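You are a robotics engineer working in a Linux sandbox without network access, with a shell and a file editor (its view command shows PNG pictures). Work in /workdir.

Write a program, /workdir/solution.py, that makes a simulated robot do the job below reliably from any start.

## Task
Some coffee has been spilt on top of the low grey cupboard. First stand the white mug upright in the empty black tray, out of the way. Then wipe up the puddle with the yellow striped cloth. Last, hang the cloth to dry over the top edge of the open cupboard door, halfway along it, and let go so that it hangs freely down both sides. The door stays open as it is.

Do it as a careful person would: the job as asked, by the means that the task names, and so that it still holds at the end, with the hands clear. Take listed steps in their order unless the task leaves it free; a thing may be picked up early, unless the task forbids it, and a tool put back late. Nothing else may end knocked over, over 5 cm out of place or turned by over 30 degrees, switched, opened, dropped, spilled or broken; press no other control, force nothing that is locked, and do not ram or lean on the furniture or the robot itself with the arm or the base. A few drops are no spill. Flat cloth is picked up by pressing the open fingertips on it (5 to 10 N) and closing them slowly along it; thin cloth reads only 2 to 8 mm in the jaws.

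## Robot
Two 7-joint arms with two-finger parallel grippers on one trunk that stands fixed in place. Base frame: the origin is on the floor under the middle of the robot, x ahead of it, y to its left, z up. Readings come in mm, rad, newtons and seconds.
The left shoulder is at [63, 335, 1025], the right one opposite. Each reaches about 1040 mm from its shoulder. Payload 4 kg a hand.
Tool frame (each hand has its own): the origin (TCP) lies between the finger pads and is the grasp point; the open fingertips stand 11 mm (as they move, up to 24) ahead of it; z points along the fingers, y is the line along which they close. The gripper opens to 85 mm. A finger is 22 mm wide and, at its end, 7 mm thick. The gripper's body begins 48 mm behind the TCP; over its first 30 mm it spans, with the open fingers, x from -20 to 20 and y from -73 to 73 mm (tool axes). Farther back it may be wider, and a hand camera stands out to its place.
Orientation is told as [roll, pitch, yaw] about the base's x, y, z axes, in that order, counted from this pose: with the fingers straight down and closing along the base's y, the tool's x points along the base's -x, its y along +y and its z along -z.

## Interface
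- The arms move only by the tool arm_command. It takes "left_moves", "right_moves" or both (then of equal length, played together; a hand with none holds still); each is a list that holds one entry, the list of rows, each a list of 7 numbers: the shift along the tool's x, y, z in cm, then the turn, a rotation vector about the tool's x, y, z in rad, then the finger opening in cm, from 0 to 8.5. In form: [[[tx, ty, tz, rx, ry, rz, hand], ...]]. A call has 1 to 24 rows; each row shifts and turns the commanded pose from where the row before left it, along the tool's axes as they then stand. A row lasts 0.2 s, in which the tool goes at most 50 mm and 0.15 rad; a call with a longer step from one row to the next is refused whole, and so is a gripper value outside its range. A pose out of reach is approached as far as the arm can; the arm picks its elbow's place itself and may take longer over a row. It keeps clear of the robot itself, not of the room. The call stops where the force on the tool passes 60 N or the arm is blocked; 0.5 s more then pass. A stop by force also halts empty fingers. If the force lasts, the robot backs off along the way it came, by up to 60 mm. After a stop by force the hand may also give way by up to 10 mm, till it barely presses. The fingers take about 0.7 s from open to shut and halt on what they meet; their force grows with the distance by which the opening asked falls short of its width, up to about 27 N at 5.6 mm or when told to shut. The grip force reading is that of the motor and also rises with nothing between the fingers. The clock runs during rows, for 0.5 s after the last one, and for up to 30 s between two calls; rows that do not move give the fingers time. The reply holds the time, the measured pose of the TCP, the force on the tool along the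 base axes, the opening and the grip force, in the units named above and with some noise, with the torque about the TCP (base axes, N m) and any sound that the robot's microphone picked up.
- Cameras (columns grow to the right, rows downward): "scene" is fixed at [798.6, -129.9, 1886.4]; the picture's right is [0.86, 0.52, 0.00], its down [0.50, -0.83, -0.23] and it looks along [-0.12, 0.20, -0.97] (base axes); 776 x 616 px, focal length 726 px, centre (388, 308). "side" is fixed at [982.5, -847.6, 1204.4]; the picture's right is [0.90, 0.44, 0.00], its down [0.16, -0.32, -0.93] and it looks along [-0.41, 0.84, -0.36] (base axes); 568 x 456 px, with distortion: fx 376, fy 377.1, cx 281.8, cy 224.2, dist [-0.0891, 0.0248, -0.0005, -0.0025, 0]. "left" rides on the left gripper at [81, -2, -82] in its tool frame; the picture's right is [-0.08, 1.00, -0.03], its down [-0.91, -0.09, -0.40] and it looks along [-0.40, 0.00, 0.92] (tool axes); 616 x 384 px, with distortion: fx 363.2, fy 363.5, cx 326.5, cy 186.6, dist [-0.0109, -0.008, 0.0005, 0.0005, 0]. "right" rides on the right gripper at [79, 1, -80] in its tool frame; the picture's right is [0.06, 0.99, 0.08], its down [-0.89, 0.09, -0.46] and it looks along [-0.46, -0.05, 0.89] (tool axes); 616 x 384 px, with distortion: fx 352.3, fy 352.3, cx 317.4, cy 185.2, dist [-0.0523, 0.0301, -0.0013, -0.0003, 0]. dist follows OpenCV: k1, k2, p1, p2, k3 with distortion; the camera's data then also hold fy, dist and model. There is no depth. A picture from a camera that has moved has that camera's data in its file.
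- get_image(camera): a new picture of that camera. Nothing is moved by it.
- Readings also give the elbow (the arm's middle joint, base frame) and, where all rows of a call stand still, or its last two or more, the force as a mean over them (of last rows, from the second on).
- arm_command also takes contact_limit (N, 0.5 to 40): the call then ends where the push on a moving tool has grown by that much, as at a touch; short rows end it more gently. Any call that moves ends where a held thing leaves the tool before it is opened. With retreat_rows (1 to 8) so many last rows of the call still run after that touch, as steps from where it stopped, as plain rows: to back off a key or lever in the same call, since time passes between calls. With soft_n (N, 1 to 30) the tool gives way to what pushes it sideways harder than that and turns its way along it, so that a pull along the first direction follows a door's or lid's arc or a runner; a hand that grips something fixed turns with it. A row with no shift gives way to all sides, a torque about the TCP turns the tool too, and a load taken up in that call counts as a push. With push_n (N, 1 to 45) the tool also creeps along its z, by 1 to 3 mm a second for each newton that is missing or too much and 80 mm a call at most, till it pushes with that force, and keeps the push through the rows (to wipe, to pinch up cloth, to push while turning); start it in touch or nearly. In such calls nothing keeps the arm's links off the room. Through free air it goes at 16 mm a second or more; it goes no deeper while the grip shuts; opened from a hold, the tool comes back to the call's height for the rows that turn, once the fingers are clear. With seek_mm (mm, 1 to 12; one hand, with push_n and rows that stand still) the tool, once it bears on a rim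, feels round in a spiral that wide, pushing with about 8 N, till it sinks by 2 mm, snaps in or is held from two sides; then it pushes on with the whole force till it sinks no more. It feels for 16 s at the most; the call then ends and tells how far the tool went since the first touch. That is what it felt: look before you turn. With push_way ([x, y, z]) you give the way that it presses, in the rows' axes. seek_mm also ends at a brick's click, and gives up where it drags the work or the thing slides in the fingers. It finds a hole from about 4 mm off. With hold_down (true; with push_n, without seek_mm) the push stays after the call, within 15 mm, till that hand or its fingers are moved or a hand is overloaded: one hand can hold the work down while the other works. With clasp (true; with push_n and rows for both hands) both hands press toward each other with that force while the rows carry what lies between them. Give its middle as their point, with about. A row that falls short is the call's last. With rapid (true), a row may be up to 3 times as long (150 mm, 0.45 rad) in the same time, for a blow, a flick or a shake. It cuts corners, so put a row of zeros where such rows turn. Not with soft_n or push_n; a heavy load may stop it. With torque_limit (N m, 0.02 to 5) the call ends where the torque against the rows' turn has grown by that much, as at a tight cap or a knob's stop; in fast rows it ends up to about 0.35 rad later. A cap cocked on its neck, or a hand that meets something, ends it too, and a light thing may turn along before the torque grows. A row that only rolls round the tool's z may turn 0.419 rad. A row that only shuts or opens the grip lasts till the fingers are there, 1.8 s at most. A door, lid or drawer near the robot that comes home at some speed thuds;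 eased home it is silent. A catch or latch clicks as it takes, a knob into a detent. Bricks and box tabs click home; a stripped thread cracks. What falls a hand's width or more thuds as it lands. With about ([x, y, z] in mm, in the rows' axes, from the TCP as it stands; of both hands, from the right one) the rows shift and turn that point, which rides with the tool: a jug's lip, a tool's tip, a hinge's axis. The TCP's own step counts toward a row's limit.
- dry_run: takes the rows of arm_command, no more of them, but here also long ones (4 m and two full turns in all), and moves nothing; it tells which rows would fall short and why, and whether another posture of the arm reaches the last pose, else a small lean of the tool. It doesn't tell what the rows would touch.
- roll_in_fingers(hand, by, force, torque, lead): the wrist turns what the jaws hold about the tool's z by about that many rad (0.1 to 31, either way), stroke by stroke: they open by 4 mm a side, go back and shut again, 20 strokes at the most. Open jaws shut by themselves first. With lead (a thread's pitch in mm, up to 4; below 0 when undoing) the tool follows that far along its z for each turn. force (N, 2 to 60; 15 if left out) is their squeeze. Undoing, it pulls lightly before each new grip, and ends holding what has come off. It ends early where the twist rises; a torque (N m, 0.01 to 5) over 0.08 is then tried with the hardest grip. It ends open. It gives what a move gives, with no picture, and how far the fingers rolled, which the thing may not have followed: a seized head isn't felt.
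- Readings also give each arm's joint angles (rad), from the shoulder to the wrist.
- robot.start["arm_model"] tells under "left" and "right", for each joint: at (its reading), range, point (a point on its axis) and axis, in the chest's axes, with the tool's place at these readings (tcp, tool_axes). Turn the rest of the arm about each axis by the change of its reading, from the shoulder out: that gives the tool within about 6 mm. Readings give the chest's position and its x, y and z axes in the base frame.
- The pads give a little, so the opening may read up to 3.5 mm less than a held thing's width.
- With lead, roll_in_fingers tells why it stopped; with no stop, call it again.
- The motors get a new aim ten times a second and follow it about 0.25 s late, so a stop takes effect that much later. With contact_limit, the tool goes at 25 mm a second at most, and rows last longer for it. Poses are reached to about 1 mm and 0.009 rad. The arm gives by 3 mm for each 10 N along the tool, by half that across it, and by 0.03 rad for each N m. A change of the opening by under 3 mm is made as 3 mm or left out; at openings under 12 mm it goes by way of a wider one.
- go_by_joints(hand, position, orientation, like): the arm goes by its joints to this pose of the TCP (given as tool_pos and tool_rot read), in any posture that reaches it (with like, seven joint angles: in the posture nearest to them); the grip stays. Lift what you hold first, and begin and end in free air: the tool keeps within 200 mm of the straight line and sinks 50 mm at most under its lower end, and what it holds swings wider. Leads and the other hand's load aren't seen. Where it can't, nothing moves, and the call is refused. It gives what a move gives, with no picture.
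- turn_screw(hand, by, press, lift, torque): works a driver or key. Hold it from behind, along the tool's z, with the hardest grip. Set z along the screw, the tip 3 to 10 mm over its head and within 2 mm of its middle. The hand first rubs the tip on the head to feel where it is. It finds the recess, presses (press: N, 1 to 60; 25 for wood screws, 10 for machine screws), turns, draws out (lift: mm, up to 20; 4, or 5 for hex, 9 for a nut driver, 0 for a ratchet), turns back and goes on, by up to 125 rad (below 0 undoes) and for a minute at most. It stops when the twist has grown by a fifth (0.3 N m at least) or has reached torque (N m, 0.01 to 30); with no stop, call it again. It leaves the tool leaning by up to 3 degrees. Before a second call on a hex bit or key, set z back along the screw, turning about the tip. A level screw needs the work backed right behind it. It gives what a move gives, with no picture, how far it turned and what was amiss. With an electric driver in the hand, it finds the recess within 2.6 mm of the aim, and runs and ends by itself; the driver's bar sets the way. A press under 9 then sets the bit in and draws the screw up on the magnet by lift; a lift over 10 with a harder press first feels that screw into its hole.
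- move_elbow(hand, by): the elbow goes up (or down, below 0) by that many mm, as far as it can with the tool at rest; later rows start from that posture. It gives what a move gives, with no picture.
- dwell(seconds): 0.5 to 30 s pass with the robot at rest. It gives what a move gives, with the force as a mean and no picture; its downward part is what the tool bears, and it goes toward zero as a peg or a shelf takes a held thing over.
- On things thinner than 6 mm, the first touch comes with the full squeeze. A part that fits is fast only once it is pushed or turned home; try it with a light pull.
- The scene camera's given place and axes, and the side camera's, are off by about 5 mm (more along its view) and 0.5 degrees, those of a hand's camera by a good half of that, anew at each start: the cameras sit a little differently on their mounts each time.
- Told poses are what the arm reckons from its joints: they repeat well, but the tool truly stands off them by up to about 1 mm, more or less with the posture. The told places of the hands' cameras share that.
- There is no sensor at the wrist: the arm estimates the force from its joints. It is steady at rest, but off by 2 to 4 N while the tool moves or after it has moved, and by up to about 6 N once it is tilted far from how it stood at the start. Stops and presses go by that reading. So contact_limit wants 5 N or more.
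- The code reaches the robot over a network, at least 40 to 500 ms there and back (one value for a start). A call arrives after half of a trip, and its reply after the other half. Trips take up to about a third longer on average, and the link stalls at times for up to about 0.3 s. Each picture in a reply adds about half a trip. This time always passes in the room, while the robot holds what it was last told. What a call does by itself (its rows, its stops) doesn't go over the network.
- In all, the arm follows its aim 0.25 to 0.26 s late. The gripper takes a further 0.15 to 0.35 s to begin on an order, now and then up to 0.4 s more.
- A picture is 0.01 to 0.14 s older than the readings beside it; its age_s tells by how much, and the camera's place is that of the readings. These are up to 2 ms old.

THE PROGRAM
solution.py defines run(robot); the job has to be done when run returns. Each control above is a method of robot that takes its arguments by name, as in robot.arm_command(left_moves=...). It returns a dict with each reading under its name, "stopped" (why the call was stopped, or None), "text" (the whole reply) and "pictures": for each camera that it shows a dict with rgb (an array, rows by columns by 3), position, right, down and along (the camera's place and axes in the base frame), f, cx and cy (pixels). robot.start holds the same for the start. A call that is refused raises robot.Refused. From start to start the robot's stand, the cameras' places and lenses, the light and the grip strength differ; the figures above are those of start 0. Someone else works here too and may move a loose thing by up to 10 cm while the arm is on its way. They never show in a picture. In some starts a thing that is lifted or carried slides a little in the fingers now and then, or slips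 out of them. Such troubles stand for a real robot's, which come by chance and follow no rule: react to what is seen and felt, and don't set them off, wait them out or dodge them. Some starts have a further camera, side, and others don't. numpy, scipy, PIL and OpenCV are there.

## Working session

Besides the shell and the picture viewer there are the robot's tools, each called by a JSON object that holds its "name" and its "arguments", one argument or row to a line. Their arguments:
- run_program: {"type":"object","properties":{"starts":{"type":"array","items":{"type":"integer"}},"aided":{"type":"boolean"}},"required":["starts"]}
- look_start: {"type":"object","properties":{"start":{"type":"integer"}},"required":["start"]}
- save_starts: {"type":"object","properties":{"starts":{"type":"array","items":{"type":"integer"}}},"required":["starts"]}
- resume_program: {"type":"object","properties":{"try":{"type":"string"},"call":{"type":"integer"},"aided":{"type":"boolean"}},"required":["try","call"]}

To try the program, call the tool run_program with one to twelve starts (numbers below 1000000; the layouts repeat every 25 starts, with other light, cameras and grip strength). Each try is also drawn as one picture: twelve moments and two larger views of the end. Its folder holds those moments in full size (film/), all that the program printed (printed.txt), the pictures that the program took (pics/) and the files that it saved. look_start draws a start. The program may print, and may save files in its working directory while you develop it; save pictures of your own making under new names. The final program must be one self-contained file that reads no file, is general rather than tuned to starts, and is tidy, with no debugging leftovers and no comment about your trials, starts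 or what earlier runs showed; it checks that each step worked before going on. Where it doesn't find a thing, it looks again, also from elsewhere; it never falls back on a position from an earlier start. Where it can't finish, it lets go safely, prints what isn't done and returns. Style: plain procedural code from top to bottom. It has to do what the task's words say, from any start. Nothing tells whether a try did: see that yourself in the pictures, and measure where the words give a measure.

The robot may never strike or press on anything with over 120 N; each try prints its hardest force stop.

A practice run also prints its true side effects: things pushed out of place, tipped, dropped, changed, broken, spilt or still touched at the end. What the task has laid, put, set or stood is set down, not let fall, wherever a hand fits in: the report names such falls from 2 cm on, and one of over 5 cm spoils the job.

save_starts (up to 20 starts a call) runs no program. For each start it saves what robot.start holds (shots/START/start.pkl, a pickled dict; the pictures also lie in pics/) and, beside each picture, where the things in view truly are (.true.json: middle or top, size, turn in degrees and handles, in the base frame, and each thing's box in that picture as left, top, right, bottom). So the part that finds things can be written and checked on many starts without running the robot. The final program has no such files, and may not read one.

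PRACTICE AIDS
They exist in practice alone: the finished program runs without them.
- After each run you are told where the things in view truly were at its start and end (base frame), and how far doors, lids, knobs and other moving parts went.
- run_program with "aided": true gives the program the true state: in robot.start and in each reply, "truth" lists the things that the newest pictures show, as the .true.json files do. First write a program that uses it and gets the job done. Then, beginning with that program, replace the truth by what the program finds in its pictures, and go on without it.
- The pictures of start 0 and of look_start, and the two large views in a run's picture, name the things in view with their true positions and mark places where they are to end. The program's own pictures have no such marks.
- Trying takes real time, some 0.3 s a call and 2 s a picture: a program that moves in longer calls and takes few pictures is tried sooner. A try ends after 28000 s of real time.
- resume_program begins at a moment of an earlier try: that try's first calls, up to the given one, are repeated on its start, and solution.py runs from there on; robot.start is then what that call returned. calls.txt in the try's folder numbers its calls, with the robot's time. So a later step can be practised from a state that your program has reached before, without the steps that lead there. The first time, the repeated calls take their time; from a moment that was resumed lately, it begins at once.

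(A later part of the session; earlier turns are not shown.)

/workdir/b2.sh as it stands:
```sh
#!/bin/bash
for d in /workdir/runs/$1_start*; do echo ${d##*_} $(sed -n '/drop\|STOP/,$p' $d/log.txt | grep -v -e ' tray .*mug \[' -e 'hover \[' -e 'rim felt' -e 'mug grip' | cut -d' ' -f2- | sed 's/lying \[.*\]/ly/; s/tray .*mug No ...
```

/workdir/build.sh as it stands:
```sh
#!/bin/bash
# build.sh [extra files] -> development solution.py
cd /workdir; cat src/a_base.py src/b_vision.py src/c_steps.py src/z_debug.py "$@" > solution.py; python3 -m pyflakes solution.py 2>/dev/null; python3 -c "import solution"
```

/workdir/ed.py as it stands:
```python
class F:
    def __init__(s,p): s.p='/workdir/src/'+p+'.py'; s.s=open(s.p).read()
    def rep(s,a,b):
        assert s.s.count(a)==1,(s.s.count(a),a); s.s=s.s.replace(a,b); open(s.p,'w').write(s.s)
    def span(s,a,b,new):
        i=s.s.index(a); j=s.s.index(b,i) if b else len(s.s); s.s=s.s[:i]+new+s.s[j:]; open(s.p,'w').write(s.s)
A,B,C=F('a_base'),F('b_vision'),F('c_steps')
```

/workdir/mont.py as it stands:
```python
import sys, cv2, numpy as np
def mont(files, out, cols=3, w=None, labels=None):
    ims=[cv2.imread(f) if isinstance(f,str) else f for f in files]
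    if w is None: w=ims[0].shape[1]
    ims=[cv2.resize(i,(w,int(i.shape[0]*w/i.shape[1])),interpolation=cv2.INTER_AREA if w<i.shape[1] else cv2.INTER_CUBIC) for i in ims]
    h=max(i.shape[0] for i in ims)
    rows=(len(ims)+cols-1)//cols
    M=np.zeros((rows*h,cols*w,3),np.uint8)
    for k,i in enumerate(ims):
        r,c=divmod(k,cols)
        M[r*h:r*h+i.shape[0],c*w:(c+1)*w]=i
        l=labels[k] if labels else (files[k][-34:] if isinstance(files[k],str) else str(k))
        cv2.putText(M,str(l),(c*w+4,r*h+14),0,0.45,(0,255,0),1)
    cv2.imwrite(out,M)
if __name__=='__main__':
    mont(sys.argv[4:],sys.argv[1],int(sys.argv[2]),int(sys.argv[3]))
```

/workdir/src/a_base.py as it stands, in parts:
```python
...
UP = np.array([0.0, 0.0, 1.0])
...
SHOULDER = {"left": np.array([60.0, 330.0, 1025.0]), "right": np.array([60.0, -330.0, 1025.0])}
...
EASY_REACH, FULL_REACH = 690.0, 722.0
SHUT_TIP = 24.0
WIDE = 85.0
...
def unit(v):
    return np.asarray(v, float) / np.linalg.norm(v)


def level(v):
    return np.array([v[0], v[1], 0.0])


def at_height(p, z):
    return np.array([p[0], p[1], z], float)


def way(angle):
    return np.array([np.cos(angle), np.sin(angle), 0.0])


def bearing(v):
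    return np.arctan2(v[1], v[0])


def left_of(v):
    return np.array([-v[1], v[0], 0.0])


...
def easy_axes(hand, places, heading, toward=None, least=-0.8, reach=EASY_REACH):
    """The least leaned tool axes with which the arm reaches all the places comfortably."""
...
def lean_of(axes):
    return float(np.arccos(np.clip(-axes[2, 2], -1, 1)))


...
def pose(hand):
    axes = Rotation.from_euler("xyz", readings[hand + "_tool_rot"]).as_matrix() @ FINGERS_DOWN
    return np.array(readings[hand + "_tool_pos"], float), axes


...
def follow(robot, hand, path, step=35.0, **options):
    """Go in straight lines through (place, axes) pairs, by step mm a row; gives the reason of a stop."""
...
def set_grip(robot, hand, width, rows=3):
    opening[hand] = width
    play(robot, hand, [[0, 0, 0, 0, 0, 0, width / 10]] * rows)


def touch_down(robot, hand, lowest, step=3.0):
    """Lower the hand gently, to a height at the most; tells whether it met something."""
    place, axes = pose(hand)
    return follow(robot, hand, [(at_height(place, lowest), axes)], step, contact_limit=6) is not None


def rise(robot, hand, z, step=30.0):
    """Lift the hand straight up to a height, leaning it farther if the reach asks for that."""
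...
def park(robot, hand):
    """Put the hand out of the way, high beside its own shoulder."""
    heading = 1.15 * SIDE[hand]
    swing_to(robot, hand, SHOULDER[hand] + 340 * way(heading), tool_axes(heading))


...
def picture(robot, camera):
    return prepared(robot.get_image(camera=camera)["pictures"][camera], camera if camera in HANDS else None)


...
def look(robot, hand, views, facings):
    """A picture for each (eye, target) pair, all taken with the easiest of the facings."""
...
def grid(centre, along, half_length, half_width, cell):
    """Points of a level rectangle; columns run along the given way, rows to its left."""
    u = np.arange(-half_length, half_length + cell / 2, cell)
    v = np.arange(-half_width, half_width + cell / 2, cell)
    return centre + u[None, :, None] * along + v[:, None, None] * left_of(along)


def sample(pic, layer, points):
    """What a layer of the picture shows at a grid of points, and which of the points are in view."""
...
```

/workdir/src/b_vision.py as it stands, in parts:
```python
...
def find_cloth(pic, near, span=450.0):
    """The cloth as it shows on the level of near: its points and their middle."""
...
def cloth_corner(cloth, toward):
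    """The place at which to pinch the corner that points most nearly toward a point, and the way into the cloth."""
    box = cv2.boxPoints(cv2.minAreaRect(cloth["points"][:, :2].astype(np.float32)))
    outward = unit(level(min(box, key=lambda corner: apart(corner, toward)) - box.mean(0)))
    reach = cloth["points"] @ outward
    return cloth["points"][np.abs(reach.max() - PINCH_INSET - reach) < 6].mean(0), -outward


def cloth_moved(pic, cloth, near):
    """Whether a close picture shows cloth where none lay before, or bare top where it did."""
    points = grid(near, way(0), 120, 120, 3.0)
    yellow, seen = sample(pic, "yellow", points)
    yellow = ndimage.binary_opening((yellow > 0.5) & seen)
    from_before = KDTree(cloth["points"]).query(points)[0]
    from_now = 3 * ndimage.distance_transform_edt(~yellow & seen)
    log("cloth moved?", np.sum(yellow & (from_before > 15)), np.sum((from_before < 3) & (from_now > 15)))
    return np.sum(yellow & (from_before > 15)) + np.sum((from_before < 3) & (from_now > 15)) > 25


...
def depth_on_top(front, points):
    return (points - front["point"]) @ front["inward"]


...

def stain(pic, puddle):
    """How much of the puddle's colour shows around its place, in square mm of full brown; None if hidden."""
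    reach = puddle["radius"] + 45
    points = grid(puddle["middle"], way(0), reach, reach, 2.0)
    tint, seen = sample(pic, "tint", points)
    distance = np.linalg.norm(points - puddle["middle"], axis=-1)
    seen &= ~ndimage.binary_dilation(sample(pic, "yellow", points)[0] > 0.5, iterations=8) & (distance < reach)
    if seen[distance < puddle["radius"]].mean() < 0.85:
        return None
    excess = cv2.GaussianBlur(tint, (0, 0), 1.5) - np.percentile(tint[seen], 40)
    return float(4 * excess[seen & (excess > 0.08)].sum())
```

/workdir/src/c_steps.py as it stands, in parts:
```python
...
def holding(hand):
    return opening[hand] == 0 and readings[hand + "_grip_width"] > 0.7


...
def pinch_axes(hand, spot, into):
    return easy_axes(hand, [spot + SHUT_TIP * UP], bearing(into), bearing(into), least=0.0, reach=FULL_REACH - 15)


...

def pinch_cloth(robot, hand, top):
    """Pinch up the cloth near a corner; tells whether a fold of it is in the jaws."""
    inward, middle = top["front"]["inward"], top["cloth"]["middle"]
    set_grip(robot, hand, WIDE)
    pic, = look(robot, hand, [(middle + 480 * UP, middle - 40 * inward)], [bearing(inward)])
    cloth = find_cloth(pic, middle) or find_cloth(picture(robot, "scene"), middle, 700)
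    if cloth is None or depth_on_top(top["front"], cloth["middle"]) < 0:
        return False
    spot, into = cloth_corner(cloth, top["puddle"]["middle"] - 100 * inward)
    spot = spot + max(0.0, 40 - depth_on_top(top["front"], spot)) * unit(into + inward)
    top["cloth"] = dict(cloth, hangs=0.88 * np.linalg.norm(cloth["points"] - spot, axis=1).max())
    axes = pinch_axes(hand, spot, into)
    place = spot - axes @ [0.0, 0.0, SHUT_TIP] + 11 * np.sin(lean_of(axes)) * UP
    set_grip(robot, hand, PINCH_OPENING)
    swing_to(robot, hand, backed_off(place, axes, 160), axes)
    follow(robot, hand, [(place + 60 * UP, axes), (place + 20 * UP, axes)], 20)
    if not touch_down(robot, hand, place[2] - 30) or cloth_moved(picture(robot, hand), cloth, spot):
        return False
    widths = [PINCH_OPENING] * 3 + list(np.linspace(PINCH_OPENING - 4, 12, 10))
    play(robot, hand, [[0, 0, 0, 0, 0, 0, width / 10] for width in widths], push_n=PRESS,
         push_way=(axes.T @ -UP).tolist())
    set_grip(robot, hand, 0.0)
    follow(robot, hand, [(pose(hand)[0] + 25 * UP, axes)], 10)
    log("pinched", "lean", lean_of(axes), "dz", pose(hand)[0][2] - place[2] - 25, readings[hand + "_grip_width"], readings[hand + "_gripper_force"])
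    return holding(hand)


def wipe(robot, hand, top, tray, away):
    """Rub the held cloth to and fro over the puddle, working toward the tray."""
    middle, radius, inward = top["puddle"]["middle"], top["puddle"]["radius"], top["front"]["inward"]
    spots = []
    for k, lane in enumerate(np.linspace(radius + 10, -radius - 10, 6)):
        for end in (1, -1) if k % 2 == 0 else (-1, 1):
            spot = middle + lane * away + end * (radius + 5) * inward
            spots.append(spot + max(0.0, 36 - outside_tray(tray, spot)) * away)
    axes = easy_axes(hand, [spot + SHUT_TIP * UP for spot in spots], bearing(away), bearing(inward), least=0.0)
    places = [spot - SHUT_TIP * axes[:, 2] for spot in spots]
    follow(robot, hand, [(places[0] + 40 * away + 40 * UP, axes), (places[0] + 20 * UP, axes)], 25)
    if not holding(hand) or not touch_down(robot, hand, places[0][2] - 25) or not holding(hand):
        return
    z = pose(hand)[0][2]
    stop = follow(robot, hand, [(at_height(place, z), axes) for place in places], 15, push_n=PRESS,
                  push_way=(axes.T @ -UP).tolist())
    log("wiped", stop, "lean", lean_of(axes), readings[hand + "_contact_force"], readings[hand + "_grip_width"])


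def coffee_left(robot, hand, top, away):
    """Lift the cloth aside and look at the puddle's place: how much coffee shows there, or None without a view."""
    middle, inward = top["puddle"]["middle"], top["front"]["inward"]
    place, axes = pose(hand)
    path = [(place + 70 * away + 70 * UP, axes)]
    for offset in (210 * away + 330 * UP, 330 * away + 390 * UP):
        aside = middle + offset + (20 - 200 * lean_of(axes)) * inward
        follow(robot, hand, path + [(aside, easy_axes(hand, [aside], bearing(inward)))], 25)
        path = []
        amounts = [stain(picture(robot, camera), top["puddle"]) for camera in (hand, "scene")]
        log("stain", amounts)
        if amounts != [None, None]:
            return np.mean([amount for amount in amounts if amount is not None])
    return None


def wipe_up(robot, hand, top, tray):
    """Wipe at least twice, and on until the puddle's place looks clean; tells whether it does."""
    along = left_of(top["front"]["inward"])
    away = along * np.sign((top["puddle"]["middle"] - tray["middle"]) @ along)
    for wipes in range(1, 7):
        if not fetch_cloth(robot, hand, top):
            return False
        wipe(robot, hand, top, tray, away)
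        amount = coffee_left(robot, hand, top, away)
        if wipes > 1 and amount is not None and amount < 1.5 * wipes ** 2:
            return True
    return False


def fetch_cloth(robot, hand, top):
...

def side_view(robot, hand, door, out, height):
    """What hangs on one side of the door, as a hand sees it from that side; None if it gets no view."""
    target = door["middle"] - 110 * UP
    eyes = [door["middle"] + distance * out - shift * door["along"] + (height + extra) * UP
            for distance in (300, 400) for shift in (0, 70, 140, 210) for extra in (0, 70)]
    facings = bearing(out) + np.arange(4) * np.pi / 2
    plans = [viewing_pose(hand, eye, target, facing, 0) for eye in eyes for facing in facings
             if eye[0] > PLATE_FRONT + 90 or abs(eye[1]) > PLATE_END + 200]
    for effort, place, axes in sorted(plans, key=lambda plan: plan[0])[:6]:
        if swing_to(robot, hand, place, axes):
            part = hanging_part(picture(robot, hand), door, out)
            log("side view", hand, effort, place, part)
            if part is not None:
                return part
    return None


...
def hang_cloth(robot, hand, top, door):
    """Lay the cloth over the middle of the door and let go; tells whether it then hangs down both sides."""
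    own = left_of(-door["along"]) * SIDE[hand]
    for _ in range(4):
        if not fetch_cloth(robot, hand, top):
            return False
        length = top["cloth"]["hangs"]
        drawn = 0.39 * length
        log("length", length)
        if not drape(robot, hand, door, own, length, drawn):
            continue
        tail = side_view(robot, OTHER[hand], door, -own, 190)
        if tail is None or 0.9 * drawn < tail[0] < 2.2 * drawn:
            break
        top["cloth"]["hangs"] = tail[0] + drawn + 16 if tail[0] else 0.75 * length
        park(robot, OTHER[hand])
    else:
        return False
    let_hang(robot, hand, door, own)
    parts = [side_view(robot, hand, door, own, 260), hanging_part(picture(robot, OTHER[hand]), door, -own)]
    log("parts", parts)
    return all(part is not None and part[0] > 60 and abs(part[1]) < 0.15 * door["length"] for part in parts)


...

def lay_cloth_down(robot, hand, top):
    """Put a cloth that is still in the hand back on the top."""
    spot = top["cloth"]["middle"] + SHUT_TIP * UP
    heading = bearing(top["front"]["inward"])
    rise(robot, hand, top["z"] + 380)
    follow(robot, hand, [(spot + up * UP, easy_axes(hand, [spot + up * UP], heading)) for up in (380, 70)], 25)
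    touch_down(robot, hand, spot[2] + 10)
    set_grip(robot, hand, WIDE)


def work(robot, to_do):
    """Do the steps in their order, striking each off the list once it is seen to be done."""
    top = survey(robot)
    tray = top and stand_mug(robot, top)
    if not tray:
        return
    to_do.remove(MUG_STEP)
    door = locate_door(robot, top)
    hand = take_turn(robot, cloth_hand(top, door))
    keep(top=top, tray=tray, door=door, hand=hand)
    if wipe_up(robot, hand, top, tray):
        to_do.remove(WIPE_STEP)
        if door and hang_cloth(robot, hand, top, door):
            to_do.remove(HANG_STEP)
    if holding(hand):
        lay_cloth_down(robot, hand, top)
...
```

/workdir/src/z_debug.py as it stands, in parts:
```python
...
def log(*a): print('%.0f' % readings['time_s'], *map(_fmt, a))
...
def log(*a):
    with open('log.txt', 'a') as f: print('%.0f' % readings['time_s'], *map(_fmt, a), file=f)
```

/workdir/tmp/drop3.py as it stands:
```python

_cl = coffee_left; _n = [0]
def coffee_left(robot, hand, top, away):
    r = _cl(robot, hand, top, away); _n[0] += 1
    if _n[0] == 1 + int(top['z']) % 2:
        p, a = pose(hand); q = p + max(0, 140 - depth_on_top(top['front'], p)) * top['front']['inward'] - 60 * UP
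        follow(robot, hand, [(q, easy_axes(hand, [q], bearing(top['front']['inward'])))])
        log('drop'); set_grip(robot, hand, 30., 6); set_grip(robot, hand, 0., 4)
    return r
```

View /workdir/tmp/m.png

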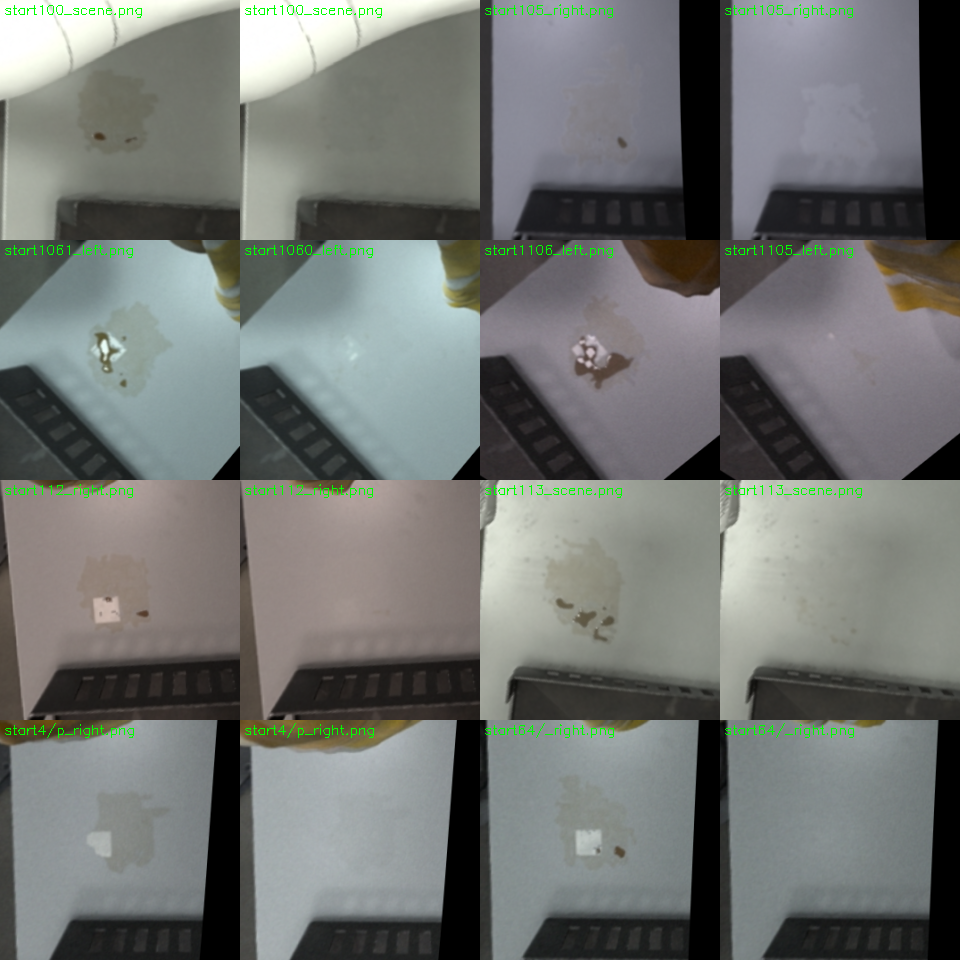

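```bash
cd /workdir && cp -r src tmp/src_038 && python3 - <<'E'
from ed import *
B.span('def stain(', None, '''def stain(pic, puddle):
    """How much of the puddle's colour shows around its place, in square mm of full brown; None if hidden."""
    reach = puddle["radius"] + 45
    points = grid(puddle["middle"], way(0), 250, 250, 2.0)
    tint, seen = sample(pic, "tint", points)
    distance = np.linalg.norm(points - puddle["middle"], axis=-1)
    patches = ndimage.label(ndimage.binary_dilation(sample(pic, "yellow", points)[0] > 0.5, iterations=8))[0]
    cloth = (patches > 0) & np.isin(patches, patches[distance > reach + 40])
    seen &= ~cloth & (distance < reach)
    if seen[distance < puddle["radius"]].mean() < 0.85:
        return None
    excess = cv2.GaussianBlur(tint, (0, 0), 1.5) - np.percentile(tint[seen], 40)
    return float(4 * excess[seen & (excess > 0.08)].sum())
''')
C.span('def pinch_cloth(', '    axes = pinch_axes(hand, spot, into)\n    place', '''def sight_cloth(robot, hand, top):
    """Look from above for the cloth on the top, and note whether it lies flat; None if it isn't there."""
    inward, middle = top["front"]["inward"], top["cloth"]["middle"]
    rise(robot, hand, top["z"] + 220)
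    set_grip(robot, hand, WIDE)
    pic, = look(robot, hand, [(middle + 480 * UP, middle - 40 * inward)], [bearing(inward)])
    cloth = find_cloth(pic, middle)
    if cloth is None:
        park(robot, hand)
        cloth = find_cloth(picture(robot, "scene"), middle, 700)
    if cloth is None or depth_on_top(top["front"], cloth["middle"]) < 0:
        return None
    return dict(cloth, flat=len(cloth["points"]) > 0.75 * len(top["cloth"]["points"]))


def pinch_cloth(robot, hand, top, cloth):
    """Pinch up the cloth near a corner and note how far it will hang; tells whether a fold of it is in the jaws."""
    inward = top["front"]["inward"]
    spot, into = cloth_corner(cloth, top["puddle"]["middle"] - 100 * inward)
    spot = spot + max(0.0, 40 - depth_on_top(top["front"], spot)) * unit(into + inward)
    if cloth["flat"] or "hangs" not in top:
        top["hangs"] = 0.88 * np.linalg.norm(cloth["points"] - spot, axis=1).max()
''')
C.rep('''    if not touch_down(robot, hand, place[2] - 30) or cloth_moved(picture(robot, hand), cloth, spot):
        return False
''', '''    if not touch_down(robot, hand, place[2] - 30) or cloth["flat"] and cloth_moved(picture(robot, hand), cloth, spot):
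        return False
''')
C.span('def wipe(robot', 'def wipe(robot', '''def lay_cloth_down(robot, hand, top):
    """Lay the held cloth out on its old place, with its lowest corner toward the puddle's, and let go."""
    middle, inward = top["cloth"]["middle"] + SHUT_TIP * UP, top["front"]["inward"]
    along = unit(middle - 40 * inward - at_height(top["puddle"]["middle"], middle[2]))
    places = [middle - 40 * inward + (100 - min(up, 280)) * along + up * UP for up in (380, 280, 160, 50)]
    rise(robot, hand, places[0][2])
    follow(robot, hand, [(place, easy_axes(hand, [place], bearing(inward), least=0.0)) for place in places], 20)
    touch_down(robot, hand, middle[2] + 10)
    set_grip(robot, hand, WIDE, 5)


def fetch_cloth(robot, hand, top):
    """See to it that the hand holds the cloth by a corner, laying a heap out first; tells whether it does."""
    laid_out = False
    for _ in range(5):
        if holding(hand):
            break
        cloth = sight_cloth(robot, hand, top)
        if cloth and pinch_cloth(robot, hand, top, cloth) and not (cloth["flat"] or laid_out):
            lay_cloth_down(robot, hand, top)
            laid_out = True
    return holding(hand)


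''')
C.span('def coffee_left(', 'def side_view(', '''def coffee_left(robot, hand, top, away):
    """Lift the cloth aside and look at the puddle's place: how much coffee shows there, or None without a view."""
    middle, inward = top["puddle"]["middle"], top["front"]["inward"]
    place, axes = pose(hand)
    follow(robot, hand, [(place + 70 * away + 70 * UP, axes)], 25)
    for offset in (210 * away + 330 * UP, 130 * away + 390 * UP):
        aside = middle + offset + (20 - 200 * lean_of(axes)) * inward
        follow(robot, hand, [(aside, easy_axes(hand, [aside], bearing(inward)))], 25)
        amounts = [stain(picture(robot, camera), top["puddle"]) for camera in (hand, "scene")]
        log("stain", amounts)
        if amounts[0] is not None:
            break
    return max((amount for amount in amounts if amount is not None), default=None)


def wipe_up(robot, hand, top, tray):
    """Wipe until the puddle's place looks clean, and then once more; tells whether it ends clean."""
    along = left_of(top["front"]["inward"])
    away = along * np.sign((top["puddle"]["middle"] - tray["middle"]) @ along)
    clean = 0
    for wipes in range(1, 8):
        if clean == 2 or not fetch_cloth(robot, hand, top):
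            break
        wipe(robot, hand, top, tray, away)
        amount = coffee_left(robot, hand, top, away)
        clean = clean + 1 if amount is not None and amount < 1.5 * wipes ** 2 else 0
    return clean > 0


''')
C.rep('''        length = top["cloth"]["hangs"]
''', '''        length = top["hangs"]
''')
C.rep('top["cloth"]["hangs"] = tail', 'top["hangs"] = tail')
E
grep -n "def fetch_cloth" src/c_steps.py; ./build.sh tmp/drop3.py
```

```text
374:def fetch_cloth(robot, hand, top):
```

{"name": "run_program", "arguments": {
  "starts": [102,104,108,125,113,110],
  "aided": true
}}

```text
start 102: the program ran to its end; ended at 396 s after 135 calls; force stops 0; side effects: none; picture: runs/039_start102/film.png
truly, at the start (base frame, mm): mug middle [590.0, 594.0, 782.0], turned 55.0 degrees; tray top [368.0, 688.0, 737.0], turned -45.0 degrees; dish cloth middle [684.0, 353.0, 734.0], its own corners [[464.0, 323.0, 734.0], [705.0, 140.0, 734.0], [894.0, 379.0, 734.0], [653.0, 562.0, 734.0]], 100% lying open; letter tray middle [368.0, 688.0, 765.0], turned -45.0 degrees
truly, at the end (base frame, mm): mug middle [368.0, 715.0, 786.0], turned 80.0 degrees; tray top [368.0, 688.0, 737.0], turned -45.0 degrees; dish cloth middle [702.0, 356.0, 749.0], its own corners [[647.0, 328.0, 736.0], [759.0, 371.0, 734.0], [681.0, 281.0, 741.0], [687.0, 346.0, 762.0]], 16% lying open; letter tray middle [368.0, 688.0, 765.0], turned -45.0 degrees; smeared printout middle [129.0, 875.0, 733.0], its own corners [[-49.0, 841.0, 734.0], [102.0, 695.0, 734.0], [308.0, 910.0, 733.0], [156.0, 1055.0, 733.0]], 100% lying open
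truly, parts that move: right low cupboard door turns from 0 (shut) to 108 (open) degrees: 101.2 at the start, 101.2 to 101.2 on the way, 101.2 at the end
Not done: hang the cloth over the door

start 104: the program ran to its end; ended at 388 s after 137 calls; force stops 0; side effects: none; picture: runs/039_start104/film.png
truly, at the start (base frame, mm): mug middle [850.0, -59.0, 775.0], turned 8.0 degrees; tray top [748.0, 169.0, 729.0], turned -90.0 degrees; dish cloth middle [736.0, -291.0, 725.0], its own corners [[559.0, -157.0, 726.0], [601.0, -457.0, 726.0], [903.0, -420.0, 726.0], [861.0, -121.0, 726.0]], 100% lying open; letter tray middle [748.0, 169.0, 755.0], turned -90.0 degrees
truly, at the end (base frame, mm): mug middle [756.0, 185.0, 778.0], turned 25.0 degrees; tray top [748.0, 169.0, 729.0], turned -90.0 degrees; dish cloth middle [753.0, -287.0, 740.0], its own corners [[804.0, -302.0, 734.0], [826.0, -273.0, 726.0], [734.0, -332.0, 726.0], [782.0, -311.0, 726.0]], 18% lying open
truly, parts that move: right low cupboard door turns from 0 (shut) to 108 (open) degrees: 107.2 at the start, 107.2 to 107.2 on the way, 107.2 at the end; top drawer unit drawer slides from 0 (shut) to 455 (open) mm: 0 at the start, 0 to 0 on the way, 0 at the end
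Not done: hang the cloth over the door

start 108: the program ran to its end; ended at 416 s after 153 calls; force stops 0; side effects: none; picture: runs/039_start108/film.png
truly, at the start (base frame, mm): mug middle [570.0, 587.0, 767.0], turned 27.0 degrees; tray top [348.0, 670.0, 724.0], turned -46.0 degrees; dish cloth middle [660.0, 331.0, 721.0], its own corners [[439.0, 304.0, 721.0], [678.0, 118.0, 722.0], [870.0, 354.0, 721.0], [631.0, 540.0, 721.0]], 100% lying open; letter tray middle [348.0, 670.0, 751.0], turned -46.0 degrees
truly, at the end (base frame, mm): mug middle [342.0, 686.0, 771.0], turned 62.0 degrees; tray top [348.0, 671.0, 724.0], turned -46.0 degrees; dish cloth middle [683.0, 351.0, 738.0], its own corners [[688.0, 345.0, 768.0], [641.0, 417.0, 723.0], [775.0, 301.0, 721.0], [667.0, 423.0, 722.0]], 18% lying open; letter tray middle [348.0, 671.0, 751.0], turned -46.0 degrees; smeared printout middle [112.0, 861.0, 721.0], its own corners [[-67.0, 829.0, 721.0], [83.0, 682.0, 721.0], [291.0, 893.0, 721.0], [141.0, 1041.0, 721.0]], 100% lying open
Not done: wipe up the puddle; hang the cloth over the door

start 125: the program ran to its end; ended at 396 s after 133 calls; force stops 0; side effects: none; picture: runs/039_start125/film.png
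truly, at the start (base frame, mm): mug middle [1006.0, 141.0, 776.0], turned 12.0 degrees; tray top [885.0, 358.0, 731.0], turned -87.0 degrees; dish cloth middle [897.0, -103.0, 727.0], its own corners [[714.0, 22.0, 728.0], [771.0, -275.0, 728.0], [1071.0, -224.0, 728.0], [1013.0, 73.0, 728.0]], 100% lying open
truly, at the end (base frame, mm): mug middle [890.0, 364.0, 779.0], turned 25.0 degrees; tray top [885.0, 358.0, 731.0], turned -87.0 degrees; dish cloth middle [949.0, -98.0, 744.0], its own corners [[1018.0, -179.0, 730.0], [1041.0, -110.0, 732.0], [1012.0, -153.0, 730.0], [920.0, -156.0, 728.0]], 18% lying open
truly, parts that move: right low cupboard door turns from 0 (shut) to 108 (open) degrees: 80.4 at the start, 80.4 to 80.4 on the way, 80.4 at the end
Not done: hang the cloth over the door

start 113: the program ran to its end; ended at 435 s after 137 calls; force stops 0; side effects: none; picture: runs/039_start113/film.png
truly, at the start (base frame, mm): mug middle [1011.0, 166.0, 782.0], turned -9.0 degrees; tray top [893.0, 386.0, 742.0], turned -84.0 degrees; dish cloth middle [928.0, -73.0, 738.0], its own corners [[739.0, 42.0, 739.0], [811.0, -252.0, 739.0], [1108.0, -185.0, 739.0], [1035.0, 109.0, 739.0]], 100% lying open; letter tray middle [893.0, 386.0, 771.0], turned -84.0 degrees
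truly, at the end (base frame, mm): mug middle [902.0, 394.0, 786.0], turned 7.0 degrees; tray top [893.0, 386.0, 742.0], turned -84.0 degrees; dish cloth middle [467.0, -213.0, 664.0], its own corners [[430.0, -198.0, 501.0], [420.0, -224.0, 712.0], [413.0, -238.0, 596.0], [490.0, -245.0, 677.0]], 9% lying open
truly, parts that move: right low cupboard door turns from 0 (shut) to 108 (open) degrees: 81.7 at the start, 81.7 to 81.7 on the way, 81.7 at the end
All three steps are done.

start 110: the program ran to its end; ended at 394 s after 131 calls; force stops 0; side effects: dish cloth on the floor; picture: runs/039_start110/film.png
truly, at the start (base frame, mm): mug middle [554.0, 613.0, 775.0], turned 34.0 degrees; tray top [307.0, 680.0, 734.0], turned -38.0 degrees; dish cloth middle [662.0, 385.0, 730.0], its own corners [[447.0, 330.0, 730.0], [708.0, 177.0, 731.0], [867.0, 436.0, 730.0], [605.0, 589.0, 730.0]], 100% lying open; letter tray middle [307.0, 680.0, 762.0], turned -38.0 degrees
truly, at the end (base frame, mm): mug middle [306.0, 690.0, 779.0], turned 56.0 degrees; dish cloth middle [367.0, -28.0, 10.0], its own corners [[393.0, 76.0, 19.0], [483.0, -53.0, 0.0], [331.0, -44.0, 22.0], [490.0, -41.0, 8.0]], 25% lying open; letter tray middle [307.0, 680.0, 762.0], turned -38.0 degrees; smeared printout middle [48.0, 838.0, 730.0], its own corners [[-125.0, 782.0, 730.0], [43.0, 656.0, 730.0], [221.0, 893.0, 730.0], [53.0, 1019.0, 730.0]], 100% lying open
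truly, parts that move: right low cupboard door turns from 0 (shut) to 108 (open) degrees: 83.5 at the start, 83.5 to 83.5 on the way, 83.5 at the end
Not done: hang the cloth over the door
```

```bash
cd /workdir && ./b2.sh 039; python3 - <<'E'
import glob
from mont import mont
fs=[]
for s in (102,125,110):
    g=sorted(f for f in glob.glob(f'runs/039_start{s}/pics/*.png') if 'scene' not in f)
    print(s,[f[-14:-4] for f in g[-12:]])
    fs+=g[-9:-3] if s!=110 else g[-10:-4]
mont(fs,'tmp/m.png',6,260,[f[9:17]+f[-14:-4] for f in fs])
E
```

```text
start102 drop|pinched lean 0.00 dz -6.5 3.1 85.1|pinched lean 0.00 dz -7.2 8.1 72.9|wiped None lean 0.00 [-2.40 -3.0 9.7] 8.1|stain [0.00 0.00]|wiped None lean 0.00 [-2.60 -1.70 9.3] 7.6|stain [0.00 0.00]|length 326|draped None lean 0.10 7.3|side view right 0.23 [648 -240 901] [0.00 0.00]|length 245|draped None lean 0.08 7.3|side view right 0.23 [648 -240 901] [0.00 0.00]|length 184|draped None lean 0.08 7.3|side view right 0.23 [648 -240 901] [0.00 0.00]|length 138|draped None lean 0.06 7.3|side view right 0.23 [648 -240 901] [27.0 -44.1]|
start104 drop|pinched lean 0.00 dz -6.2 4.8 34.8|pinched lean 0.00 dz -3.9 11.5 31.8|wiped None lean 0.12 [-1.90 1.50 7.6] 11.2|stain [0.00 0.00]|wiped None lean 0.12 [-0.30 0.50 8.2] 10.4|stain [0.00 0.00]|length 324|draped None lean 0.34 9.6|side view left 0.79 [341 -258 849] [0.00 0.00]|length 243|draped None lean 0.38 9.1|side view left 0.79 [341 -258 849] [0.00 0.00]|length 182|draped None lean 0.40 8.8|side view left 0.79 [341 -258 849] [0.00 0.00]|length 137|draped None lean 0.42 8.8|side view left 0.79 [341 -258 849] [0.00 0.00]|
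start108 drop|pinched lean 0.00 dz -8.5 4.9 24.8|pinched lean 0.00 dz -9.6 7.5 45.9|wiped None lean 0.00 [-2.20 -1.90 7.8] 7.5|stain [None 0.00]|stain [None 1538]|wiped None lean 0.00 [-2.60 -1.70 9.0] 7.2|stain [None 0.00]|stain [None 1526]|wiped None lean 0.00 [-0.90 -3.3 8.9] 6.7|stain [None 0.00]|stain [None 1362]|wiped None lean 0.00 [-0.60 -2.70 8.2] 6.7|stain [None 0.00]|stain [None 1282]|wiped None lean 0.00 [-0.90 -2.60 8.3] 6.4|stain [None 0.00]|stain [None 1277]|
start110 drop|pinched lean 0.00 dz -10.5 6.7 38.6|pinched lean 0.00 dz -11.1 7.1 20.0|wiped None lean 0.00 [-2.40 -2.80 10.0] 7.1|stain [0.00 0.00]|length 319|draped None lean 0.00 6.7|side view right 0.30 [590 -210 897] [0.00 0.00]|length 240|draped None lean 0.00 6.7|side view right 0.30 [590 -210 897] [0.00 0.00]|length 180|draped None lean 0.00 6.7|side view right 0.30 [590 -210 897] [102 19.5]|side view left 0.59 [382 214 971] [0.00 0.00]|parts [[0.00 0.00] [0.00 0.00]]|
start113 drop|pinched lean 0.46 dz -11.9 6.8 59.5|pinched lean 1.08 dz -15.1 4.0 73.6|wiped None lean 0.50 [-3.4 0.80 7.7] 4.0|stain [None 0.00]|stain [0.00 1.12]|length 320|draped None lean 0.20 3.7|side view right 0.38 [586 -471 915] [0.00 0.00]|length 240|draped None lean 0.18 3.7|side view right 0.38 [586 -471 915] [108 8.7]|side view left 0.38 [634 12.9 970] [198 0.08]|parts [[198 0.08] [102 13.7]]|
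start125 drop|pinched lean 0.74 dz -12.3 7.6 16.6|pinched lean 1.08 dz -11.9 7.2 22.5|wiped None lean 0.46 [-4.2 0.40 9.2] 7.2|stain [0.00 0.00]|wiped None lean 0.46 [-4.4 0.00 7.8] 6.8|stain [0.00 0.00]|length 308|draped None lean 0.10 6.1|side view right 0.34 [385 -509 906] [0.00 0.00]|length 231|draped None lean 0.08 6.1|side view right 0.34 [385 -509 906] [0.00 0.00]|length 174|draped None lean 0.08 6.1|side view right 0.34 [385 -509 906] [0.00 0.00]|length 130|draped None lean 0.08 6.1|side view right 0.34 [385 -509 906] [36.0 17.0]|
102 ['/050_right', 's/056_left', 's/063_left', 's/077_left', 's/085_left', 's/103_left', 's/120_left', 's/129_left', '/138_right', '/146_right', '/153_right', '/160_right']
125 ['/051_right', 's/057_left', 's/063_left', 's/077_left', 's/085_left', 's/104_left', 's/122_left', 's/131_left', '/139_right', '/146_right', '/153_right', '/160_right']
110 ['s/057_left', 's/064_left', 's/078_left', 's/088_left', 's/096_left', 's/115_left', 's/132_left', '/141_right', '/149_right', '/156_right', 's/163_left', '/164_right']
```

View /workdir/tmp/m.png

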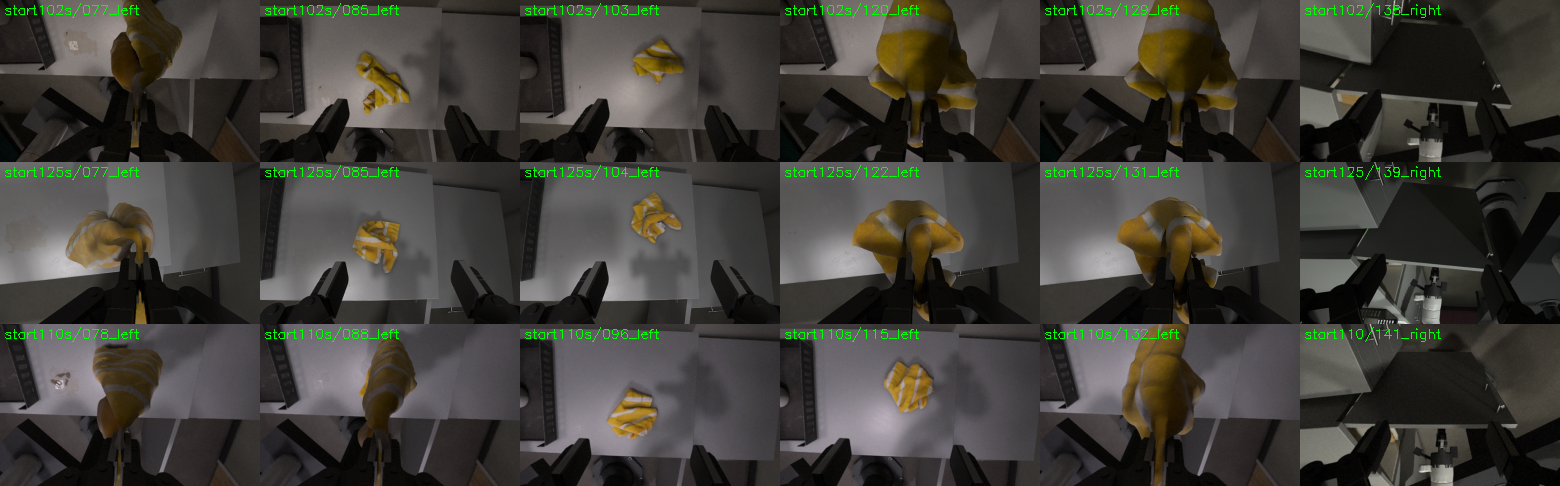

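```bash
cd /workdir && python3 - <<'E'
from ed import *
B.span('def cloth_moved(','def cloth_moved(','''def cloth_tip(cloth, toward):
    """The same for a crumpled cloth: the bit that sticks out farthest, by preference toward a point."""
    spokes = cloth["points"] - cloth["middle"]
    tip = cloth["points"][np.argmax(np.linalg.norm(spokes, axis=1) + 0.2 * spokes @ unit(toward - cloth["middle"]))]
    distance = np.linalg.norm(cloth["points"] - tip, axis=1)
    into = unit(cloth["points"][distance < 50].mean(0) - tip)
    return cloth["points"][(distance < 50) & (np.abs((cloth["points"] - tip) @ into - 18) < 6)].mean(0), into


''')
C.rep('''    spot, into = cloth_corner(cloth, top["puddle"]["middle"] - 100 * inward)
    spot = spot + max(0.0, 40 - depth_on_top(top["front"], spot)) * unit(into + inward)
''','''    if cloth["flat"]:
        spot, into = cloth_corner(cloth, top["puddle"]["middle"] - 100 * inward)
    else:
        spot, into = cloth_tip(cloth, top["puddle"]["middle"] - 100 * inward)
        into = into if into @ unit(level(spot - SHOULDER[hand])) > -0.2 else -into
    spot = spot + max(0.0, 40 - depth_on_top(top["front"], spot)) * unit(into + inward)
''')
C.rep('''    return easy_axes(hand, [spot + SHUT_TIP * UP], bearing(into), bearing(into), least=0.0, reach=FULL_REACH - 15)
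''','''    """Tool axes that close across the way into the cloth, or as nearly so as the arm's reach allows."""
    ahead = unit(level(spot - SHOULDER[hand]))
    for share in (0.0, 0.5, 1.0, 3.0):
        heading = bearing(into + share * ahead)
        axes = easy_axes(hand, [spot + SHUT_TIP * UP], heading, heading, least=0.0, reach=FULL_REACH - 15)
        if lean_of(axes) < 0.7:
            break
    return axes
''')
C.span('''    middle, inward = top["cloth"]["middle"] + SHUT_TIP * UP''','    set_grip(robot, hand, WIDE, 5)\n\n\ndef fetch','''    front = top["front"]
    first, last = (spot + (130 - depth_on_top(front, spot)) * front["inward"] + SHUT_TIP * UP
                   for spot in (top["puddle"]["middle"], top["cloth"]["middle"]))
    places = [last + (80 - min(up, 300)) * unit(last - first) + up * UP for up in (400, 300, 170, 40)]
    rise(robot, hand, places[0][2])
    follow(robot, hand, [(place, easy_axes(hand, [place], bearing(front["inward"]))) for place in places], 20)
''')
C.span('''    for offset in (210 * away''','def wipe_up','''    from_above = None
    for offset in (210 * away + 330 * UP, 130 * away + 390 * UP, 330 * away + 390 * UP):
        aside = middle + offset + (20 - 200 * lean_of(axes)) * inward
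        follow(robot, hand, [(aside, easy_axes(hand, [aside], bearing(inward)))], 25)
        amount = stain(picture(robot, hand), top["puddle"])
        log("stain", amount)
        if amount is not None:
            return amount
        if from_above is None and offset @ away > 200:
            from_above = stain(picture(robot, "scene"), top["puddle"])
    return from_above


''')
E
./build.sh tmp/drop3.py
```

```text
(no output)
```

{"name": "run_program", "arguments": {
  "starts": [102,104,108,125,113,110],
  "aided": true
}}

```text
start 102: the program ran to its end; ended at 380 s after 123 calls; force stops 0; side effects: none; picture: runs/040_start102/film.png
truly, at the start (base frame, mm): mug middle [590.0, 594.0, 782.0], turned 55.0 degrees; tray top [368.0, 688.0, 737.0], turned -45.0 degrees; dish cloth middle [684.0, 353.0, 734.0], its own corners [[464.0, 323.0, 734.0], [705.0, 140.0, 734.0], [894.0, 379.0, 734.0], [653.0, 562.0, 734.0]], 100% lying open; letter tray middle [368.0, 688.0, 765.0], turned -45.0 degrees
truly, at the end (base frame, mm): mug middle [369.0, 714.0, 786.0], turned 74.0 degrees; dish cloth middle [475.0, -117.0, 664.0], its own corners [[446.0, -135.0, 617.0], [448.0, -123.0, 661.0], [542.0, -85.0, 597.0], [543.0, -175.0, 612.0]], 14% lying open; letter tray middle [367.0, 687.0, 765.0], turned -45.0 degrees; smeared printout middle [129.0, 875.0, 733.0], its own corners [[-49.0, 841.0, 734.0], [102.0, 695.0, 734.0], [308.0, 910.0, 733.0], [156.0, 1055.0, 733.0]], 100% lying open
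truly, parts that move: right low cupboard door turns from 0 (shut) to 108 (open) degrees: 101.2 at the start, 101.2 to 101.2 on the way, 101.2 at the end
All three steps are done.

start 104: the program ran to its end; ended at 382 s after 135 calls; force stops 0; side effects: dish cloth on the floor; picture: runs/040_start104/film.png
truly, at the start (base frame, mm): mug middle [850.0, -59.0, 775.0], turned 8.0 degrees; tray top [748.0, 169.0, 729.0], turned -90.0 degrees; dish cloth middle [736.0, -291.0, 725.0], its own corners [[559.0, -157.0, 726.0], [601.0, -457.0, 726.0], [903.0, -420.0, 726.0], [861.0, -121.0, 726.0]], 100% lying open; letter tray middle [748.0, 169.0, 755.0], turned -90.0 degrees
truly, at the end (base frame, mm): mug middle [755.0, 183.0, 778.0], turned 24.0 degrees; tray top [748.0, 169.0, 729.0], turned -90.0 degrees; dish cloth middle [317.0, -583.0, 6.0], its own corners [[234.0, -561.0, -4.0], [420.0, -697.0, 13.0], [266.0, -698.0, -4.0], [253.0, -578.0, 5.0]], 29% lying open
truly, parts that move: right low cupboard door turns from 0 (shut) to 108 (open) degrees: 107.2 at the start, 107.2 to 107.2 on the way, 107.2 at the end; top drawer unit drawer slides from 0 (shut) to 455 (open) mm: 0 at the start, 0 to 0 on the way, 0 at the end
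Not done: hang the cloth over the door

start 108: the program ran to its end; ended at 411 s after 128 calls; force stops 0; side effects: dish cloth on the floor; picture: runs/040_start108/film.png
truly, at the start (base frame, mm): mug middle [570.0, 587.0, 767.0], turned 27.0 degrees; tray top [348.0, 670.0, 724.0], turned -46.0 degrees; dish cloth middle [660.0, 331.0, 721.0], its own corners [[439.0, 304.0, 721.0], [678.0, 118.0, 722.0], [870.0, 354.0, 721.0], [631.0, 540.0, 721.0]], 100% lying open; letter tray middle [348.0, 670.0, 751.0], turned -46.0 degrees
truly, at the end (base frame, mm): mug middle [344.0, 681.0, 771.0], turned 59.0 degrees; tray top [348.0, 671.0, 724.0], turned -46.0 degrees; dish cloth middle [393.0, 15.0, 4.0], its own corners [[438.0, 163.0, -7.0], [480.0, 53.0, -8.0], [305.0, -83.0, -9.0], [509.0, 45.0, 0.0]], 31% lying open; letter tray middle [348.0, 671.0, 751.0], turned -46.0 degrees; smeared printout middle [112.0, 861.0, 721.0], its own corners [[-67.0, 829.0, 721.0], [83.0, 682.0, 721.0], [291.0, 893.0, 721.0], [141.0, 1041.0, 721.0]], 100% lying open
truly, parts that move: right low cupboard door turns from 0 (shut) to 108 (open) degrees: 87.1 at the start, 87.1 to 87.1 on the way, 87.1 at the end
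Not done: hang the cloth over the door

start 125: the program ran to its end; ended at 439 s after 146 calls; force stops 0; side effects: none; picture: runs/040_start125/film.png
truly, at the start (base frame, mm): mug middle [1006.0, 141.0, 776.0], turned 12.0 degrees; tray top [885.0, 358.0, 731.0], turned -87.0 degrees; dish cloth middle [897.0, -103.0, 727.0], its own corners [[714.0, 22.0, 728.0], [771.0, -275.0, 728.0], [1071.0, -224.0, 728.0], [1013.0, 73.0, 728.0]], 100% lying open
truly, at the end (base frame, mm): mug middle [878.0, 364.0, 779.0], turned 27.0 degrees; tray top [885.0, 358.0, 731.0], turned -87.0 degrees; dish cloth middle [938.0, -107.0, 747.0], its own corners [[869.0, -110.0, 738.0], [913.0, -112.0, 729.0], [939.0, -83.0, 728.0], [898.0, -162.0, 771.0]], 18% lying open
Not done: wipe up the puddle; hang the cloth over the door

start 113: the program ran to its end; ended at 730 s after 231 calls; force stops 0; side effects: mug tipped; in tray was pushed out of place; mug was dropped, not set down; picture: runs/040_start113/film.png
truly, at the start (base frame, mm): mug middle [1011.0, 166.0, 782.0], turned -9.0 degrees; tray top [893.0, 386.0, 742.0], turned -84.0 degrees; dish cloth middle [928.0, -73.0, 738.0], its own corners [[739.0, 42.0, 739.0], [811.0, -252.0, 739.0], [1108.0, -185.0, 739.0], [1035.0, 109.0, 739.0]], 100% lying open; letter tray middle [893.0, 386.0, 771.0], turned -84.0 degrees
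truly, at the end (base frame, mm): mug middle [638.0, 57.0, 36.0], turned 102.0 degrees; tray top [1011.0, 10.0, 742.0], turned -89.0 degrees; dish cloth middle [755.0, -37.0, 753.0], its own corners [[686.0, -21.0, 749.0], [694.0, -17.0, 731.0], [756.0, 14.0, 739.0], [772.0, 9.0, 744.0]], 13% lying open
truly, parts that move: right low cupboard door turns from 0 (shut) to 108 (open) degrees: 81.7 at the start, 81.7 to 83.7 on the way, 83.7 at the end
Not done: hang the cloth over the door

start 110: the program ran to its end; ended at 359 s after 114 calls; force stops 0; side effects: dish cloth on the floor; picture: runs/040_start110/film.png
truly, at the start (base frame, mm): mug middle [554.0, 613.0, 775.0], turned 34.0 degrees; tray top [307.0, 680.0, 734.0], turned -38.0 degrees; dish cloth middle [662.0, 385.0, 730.0], its own corners [[447.0, 330.0, 730.0], [708.0, 177.0, 731.0], [867.0, 436.0, 730.0], [605.0, 589.0, 730.0]], 100% lying open; letter tray middle [307.0, 680.0, 762.0], turned -38.0 degrees
truly, at the end (base frame, mm): mug middle [304.0, 692.0, 779.0], turned 56.0 degrees; dish cloth middle [364.0, -31.0, 14.0], its own corners [[376.0, 68.0, 5.0], [327.0, 65.0, 0.0], [295.0, -98.0, 10.0], [391.0, 79.0, 3.0]], 25% lying open; letter tray middle [307.0, 680.0, 762.0], turned -38.0 degrees; smeared printout middle [48.0, 838.0, 730.0], its own corners [[-125.0, 782.0, 730.0], [43.0, 656.0, 730.0], [221.0, 893.0, 730.0], [53.0, 1019.0, 730.0]], 100% lying open
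truly, parts that move: right low cupboard door turns from 0 (shut) to 108 (open) degrees: 83.5 at the start, 83.5 to 83.5 on the way, 83.5 at the end
Not done: hang the cloth over the door
```

```bash
cd /workdir && ./b2.sh 040 | sed 's/wiped None lean [0-9.]* \[[^]]*\]/w/g; s/side view \([a-z]*\) [0-9.]* \[[^]]*\]/sv/g'; ls runs/040_start113/pics/*.png | sed 's/.*\///' | tr '\n' ' '
```

```text
start102 drop|pinched lean 0.00 dz -9.0 3.1 15.3|pinched lean 0.00 dz -9.6 3.6 23.9|w 3.1|stain 0.00|w 2.80|stain 0.00|length 326|draped None lean 0.10 2.80|sv [0.00 0.00]|length 245|draped None lean 0.08 2.80|sv [186 -5.3]|sv [141 6.9]|parts [[141 6.9] [183 -4.8]]|
start104 drop|pinched lean 0.00 dz -7.2 2.90 15.1|REFUSED right [784 -244 914] it found no way there; nothing moved |pinched lean 0.00 dz -6.8 6.7 19.5|w 6.7|stain 0.00|w 6.4|stain 0.00|length 324|draped None lean 0.34 6.1|sv [0.00 0.00]|length 243|draped None lean 0.38 6.1|sv [0.00 0.00]|length 182|draped None lean 0.40 6.1|sv [0.00 0.00]|length 137|draped None lean 0.42 6.1|sv [54.0 1.20]|sv [0.00 0.00]|parts [[0.00 0.00] [0.00 0.00]]|
start108 drop|pinched lean 0.00 dz -9.5 4.3 25.7|pinched lean 0.00 dz -9.5 4.9 87.7|w 4.9|stain 0.00|w 4.3|stain 0.00|length 324|draped None lean 0.00 4.3|sv [0.00 0.00]|length 243|draped None lean 0.00 4.3|sv [0.00 0.00]|length 182|draped None lean 0.00 4.3|sv [81.0 17.4]|sv [0.00 0.00]|parts [[0.00 0.00] [0.00 0.00]]|
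start110 drop|pinched lean 0.00 dz -11.6 2.70 12.1|pinched lean 0.00 dz -11.8 5.2 9.0|w 5.7|stain 0.00|length 320|draped None lean 0.00 5.2|sv [114 23.4]|sv [0.00 0.00]|parts [[0.00 0.00] [0.00 0.00]]|
start113 drop|pinched lean 0.42 dz -12.9 3.7 19.4|pinched lean 1.04 dz -13.0 1.20 9.4|w 0.00|STOP stopped in row 4 (left hand): the held thing left the tool|stain None|stain None|stain None|pinched lean 0.50 dz 12.0 0.00 59.4|pinched lean 0.54 dz 20.6 0.00 56.0|REFUSED left [867 303 929] it found no way there; nothing moved |STOP stopped in row 13 (left hand): the held thing left the tool|STOP stopped in row 2 (left hand): the held thing left the tool|pinched lean 0.58 dz 37.5 0.00 58.6|pinched lean 0.48 dz -11.9 4.7 73.3|pinched lean 0.92 dz 22.1 3.1 69.0|w 2.80|stain None|stain 0.00|w 2.80|stain None|stain 0.00|length 322|draped None lean 0.20 2.80|sv [0.00 0.00]|length 242|draped None lean 0.18 2.80|sv [0.00 0.00]|length 181|draped None lean 0.18 2.80|sv [0.00 0.00]|length 136|draped None lean 0.18 2.80|sv [0.00 0.00]|
start125 drop|REFUSED left [890 -3.6 912] it found no way there; nothing moved |pinched lean 0.00 dz -23.4 3.0 45.0|REFUSED left [995 -42.2 912] it found no way there; nothing moved |pinched lean 0.00 dz -24.1 0.00 32.7|REFUSED left [987 -38.3 912] it found no way there; nothing moved |pinched lean 0.00 dz -24.4 0.00 36.5|REFUSED left [991 -40.3 912] it found no way there; nothing moved |pinched lean 0.00 dz -24.2 0.00 35.7|REFUSED left [992 -40.7 912] it found no way there; nothing moved |pinched lean 0.00 dz -24.2 0.00 33.0|
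000_left.png 000_right.png 000_scene.png 000_side.png 005_scene.png 007_left.png 010_left.png 014_left.png 017_left.png 023_left.png 040_left.png 043_left.png 046_scene.png 049_right.png 051_right.png 057_left.png 063_left.png 076_left.png 077_scene.png 079_left.png 088_left.png 089_scene.png 091_left.png 098_left.png 122_left.png 139_left.png 140_scene.png 142_left.png 144_left.png 145_scene.png 148_left.png 160_left.png 172_left.png 188_left.png 206_left.png 221_left.png 222_scene.png 224_left.png 231_left.png 232_scene.png 234_left.png 240_right.png 248_right.png 254_right.png 261_right.png 
```

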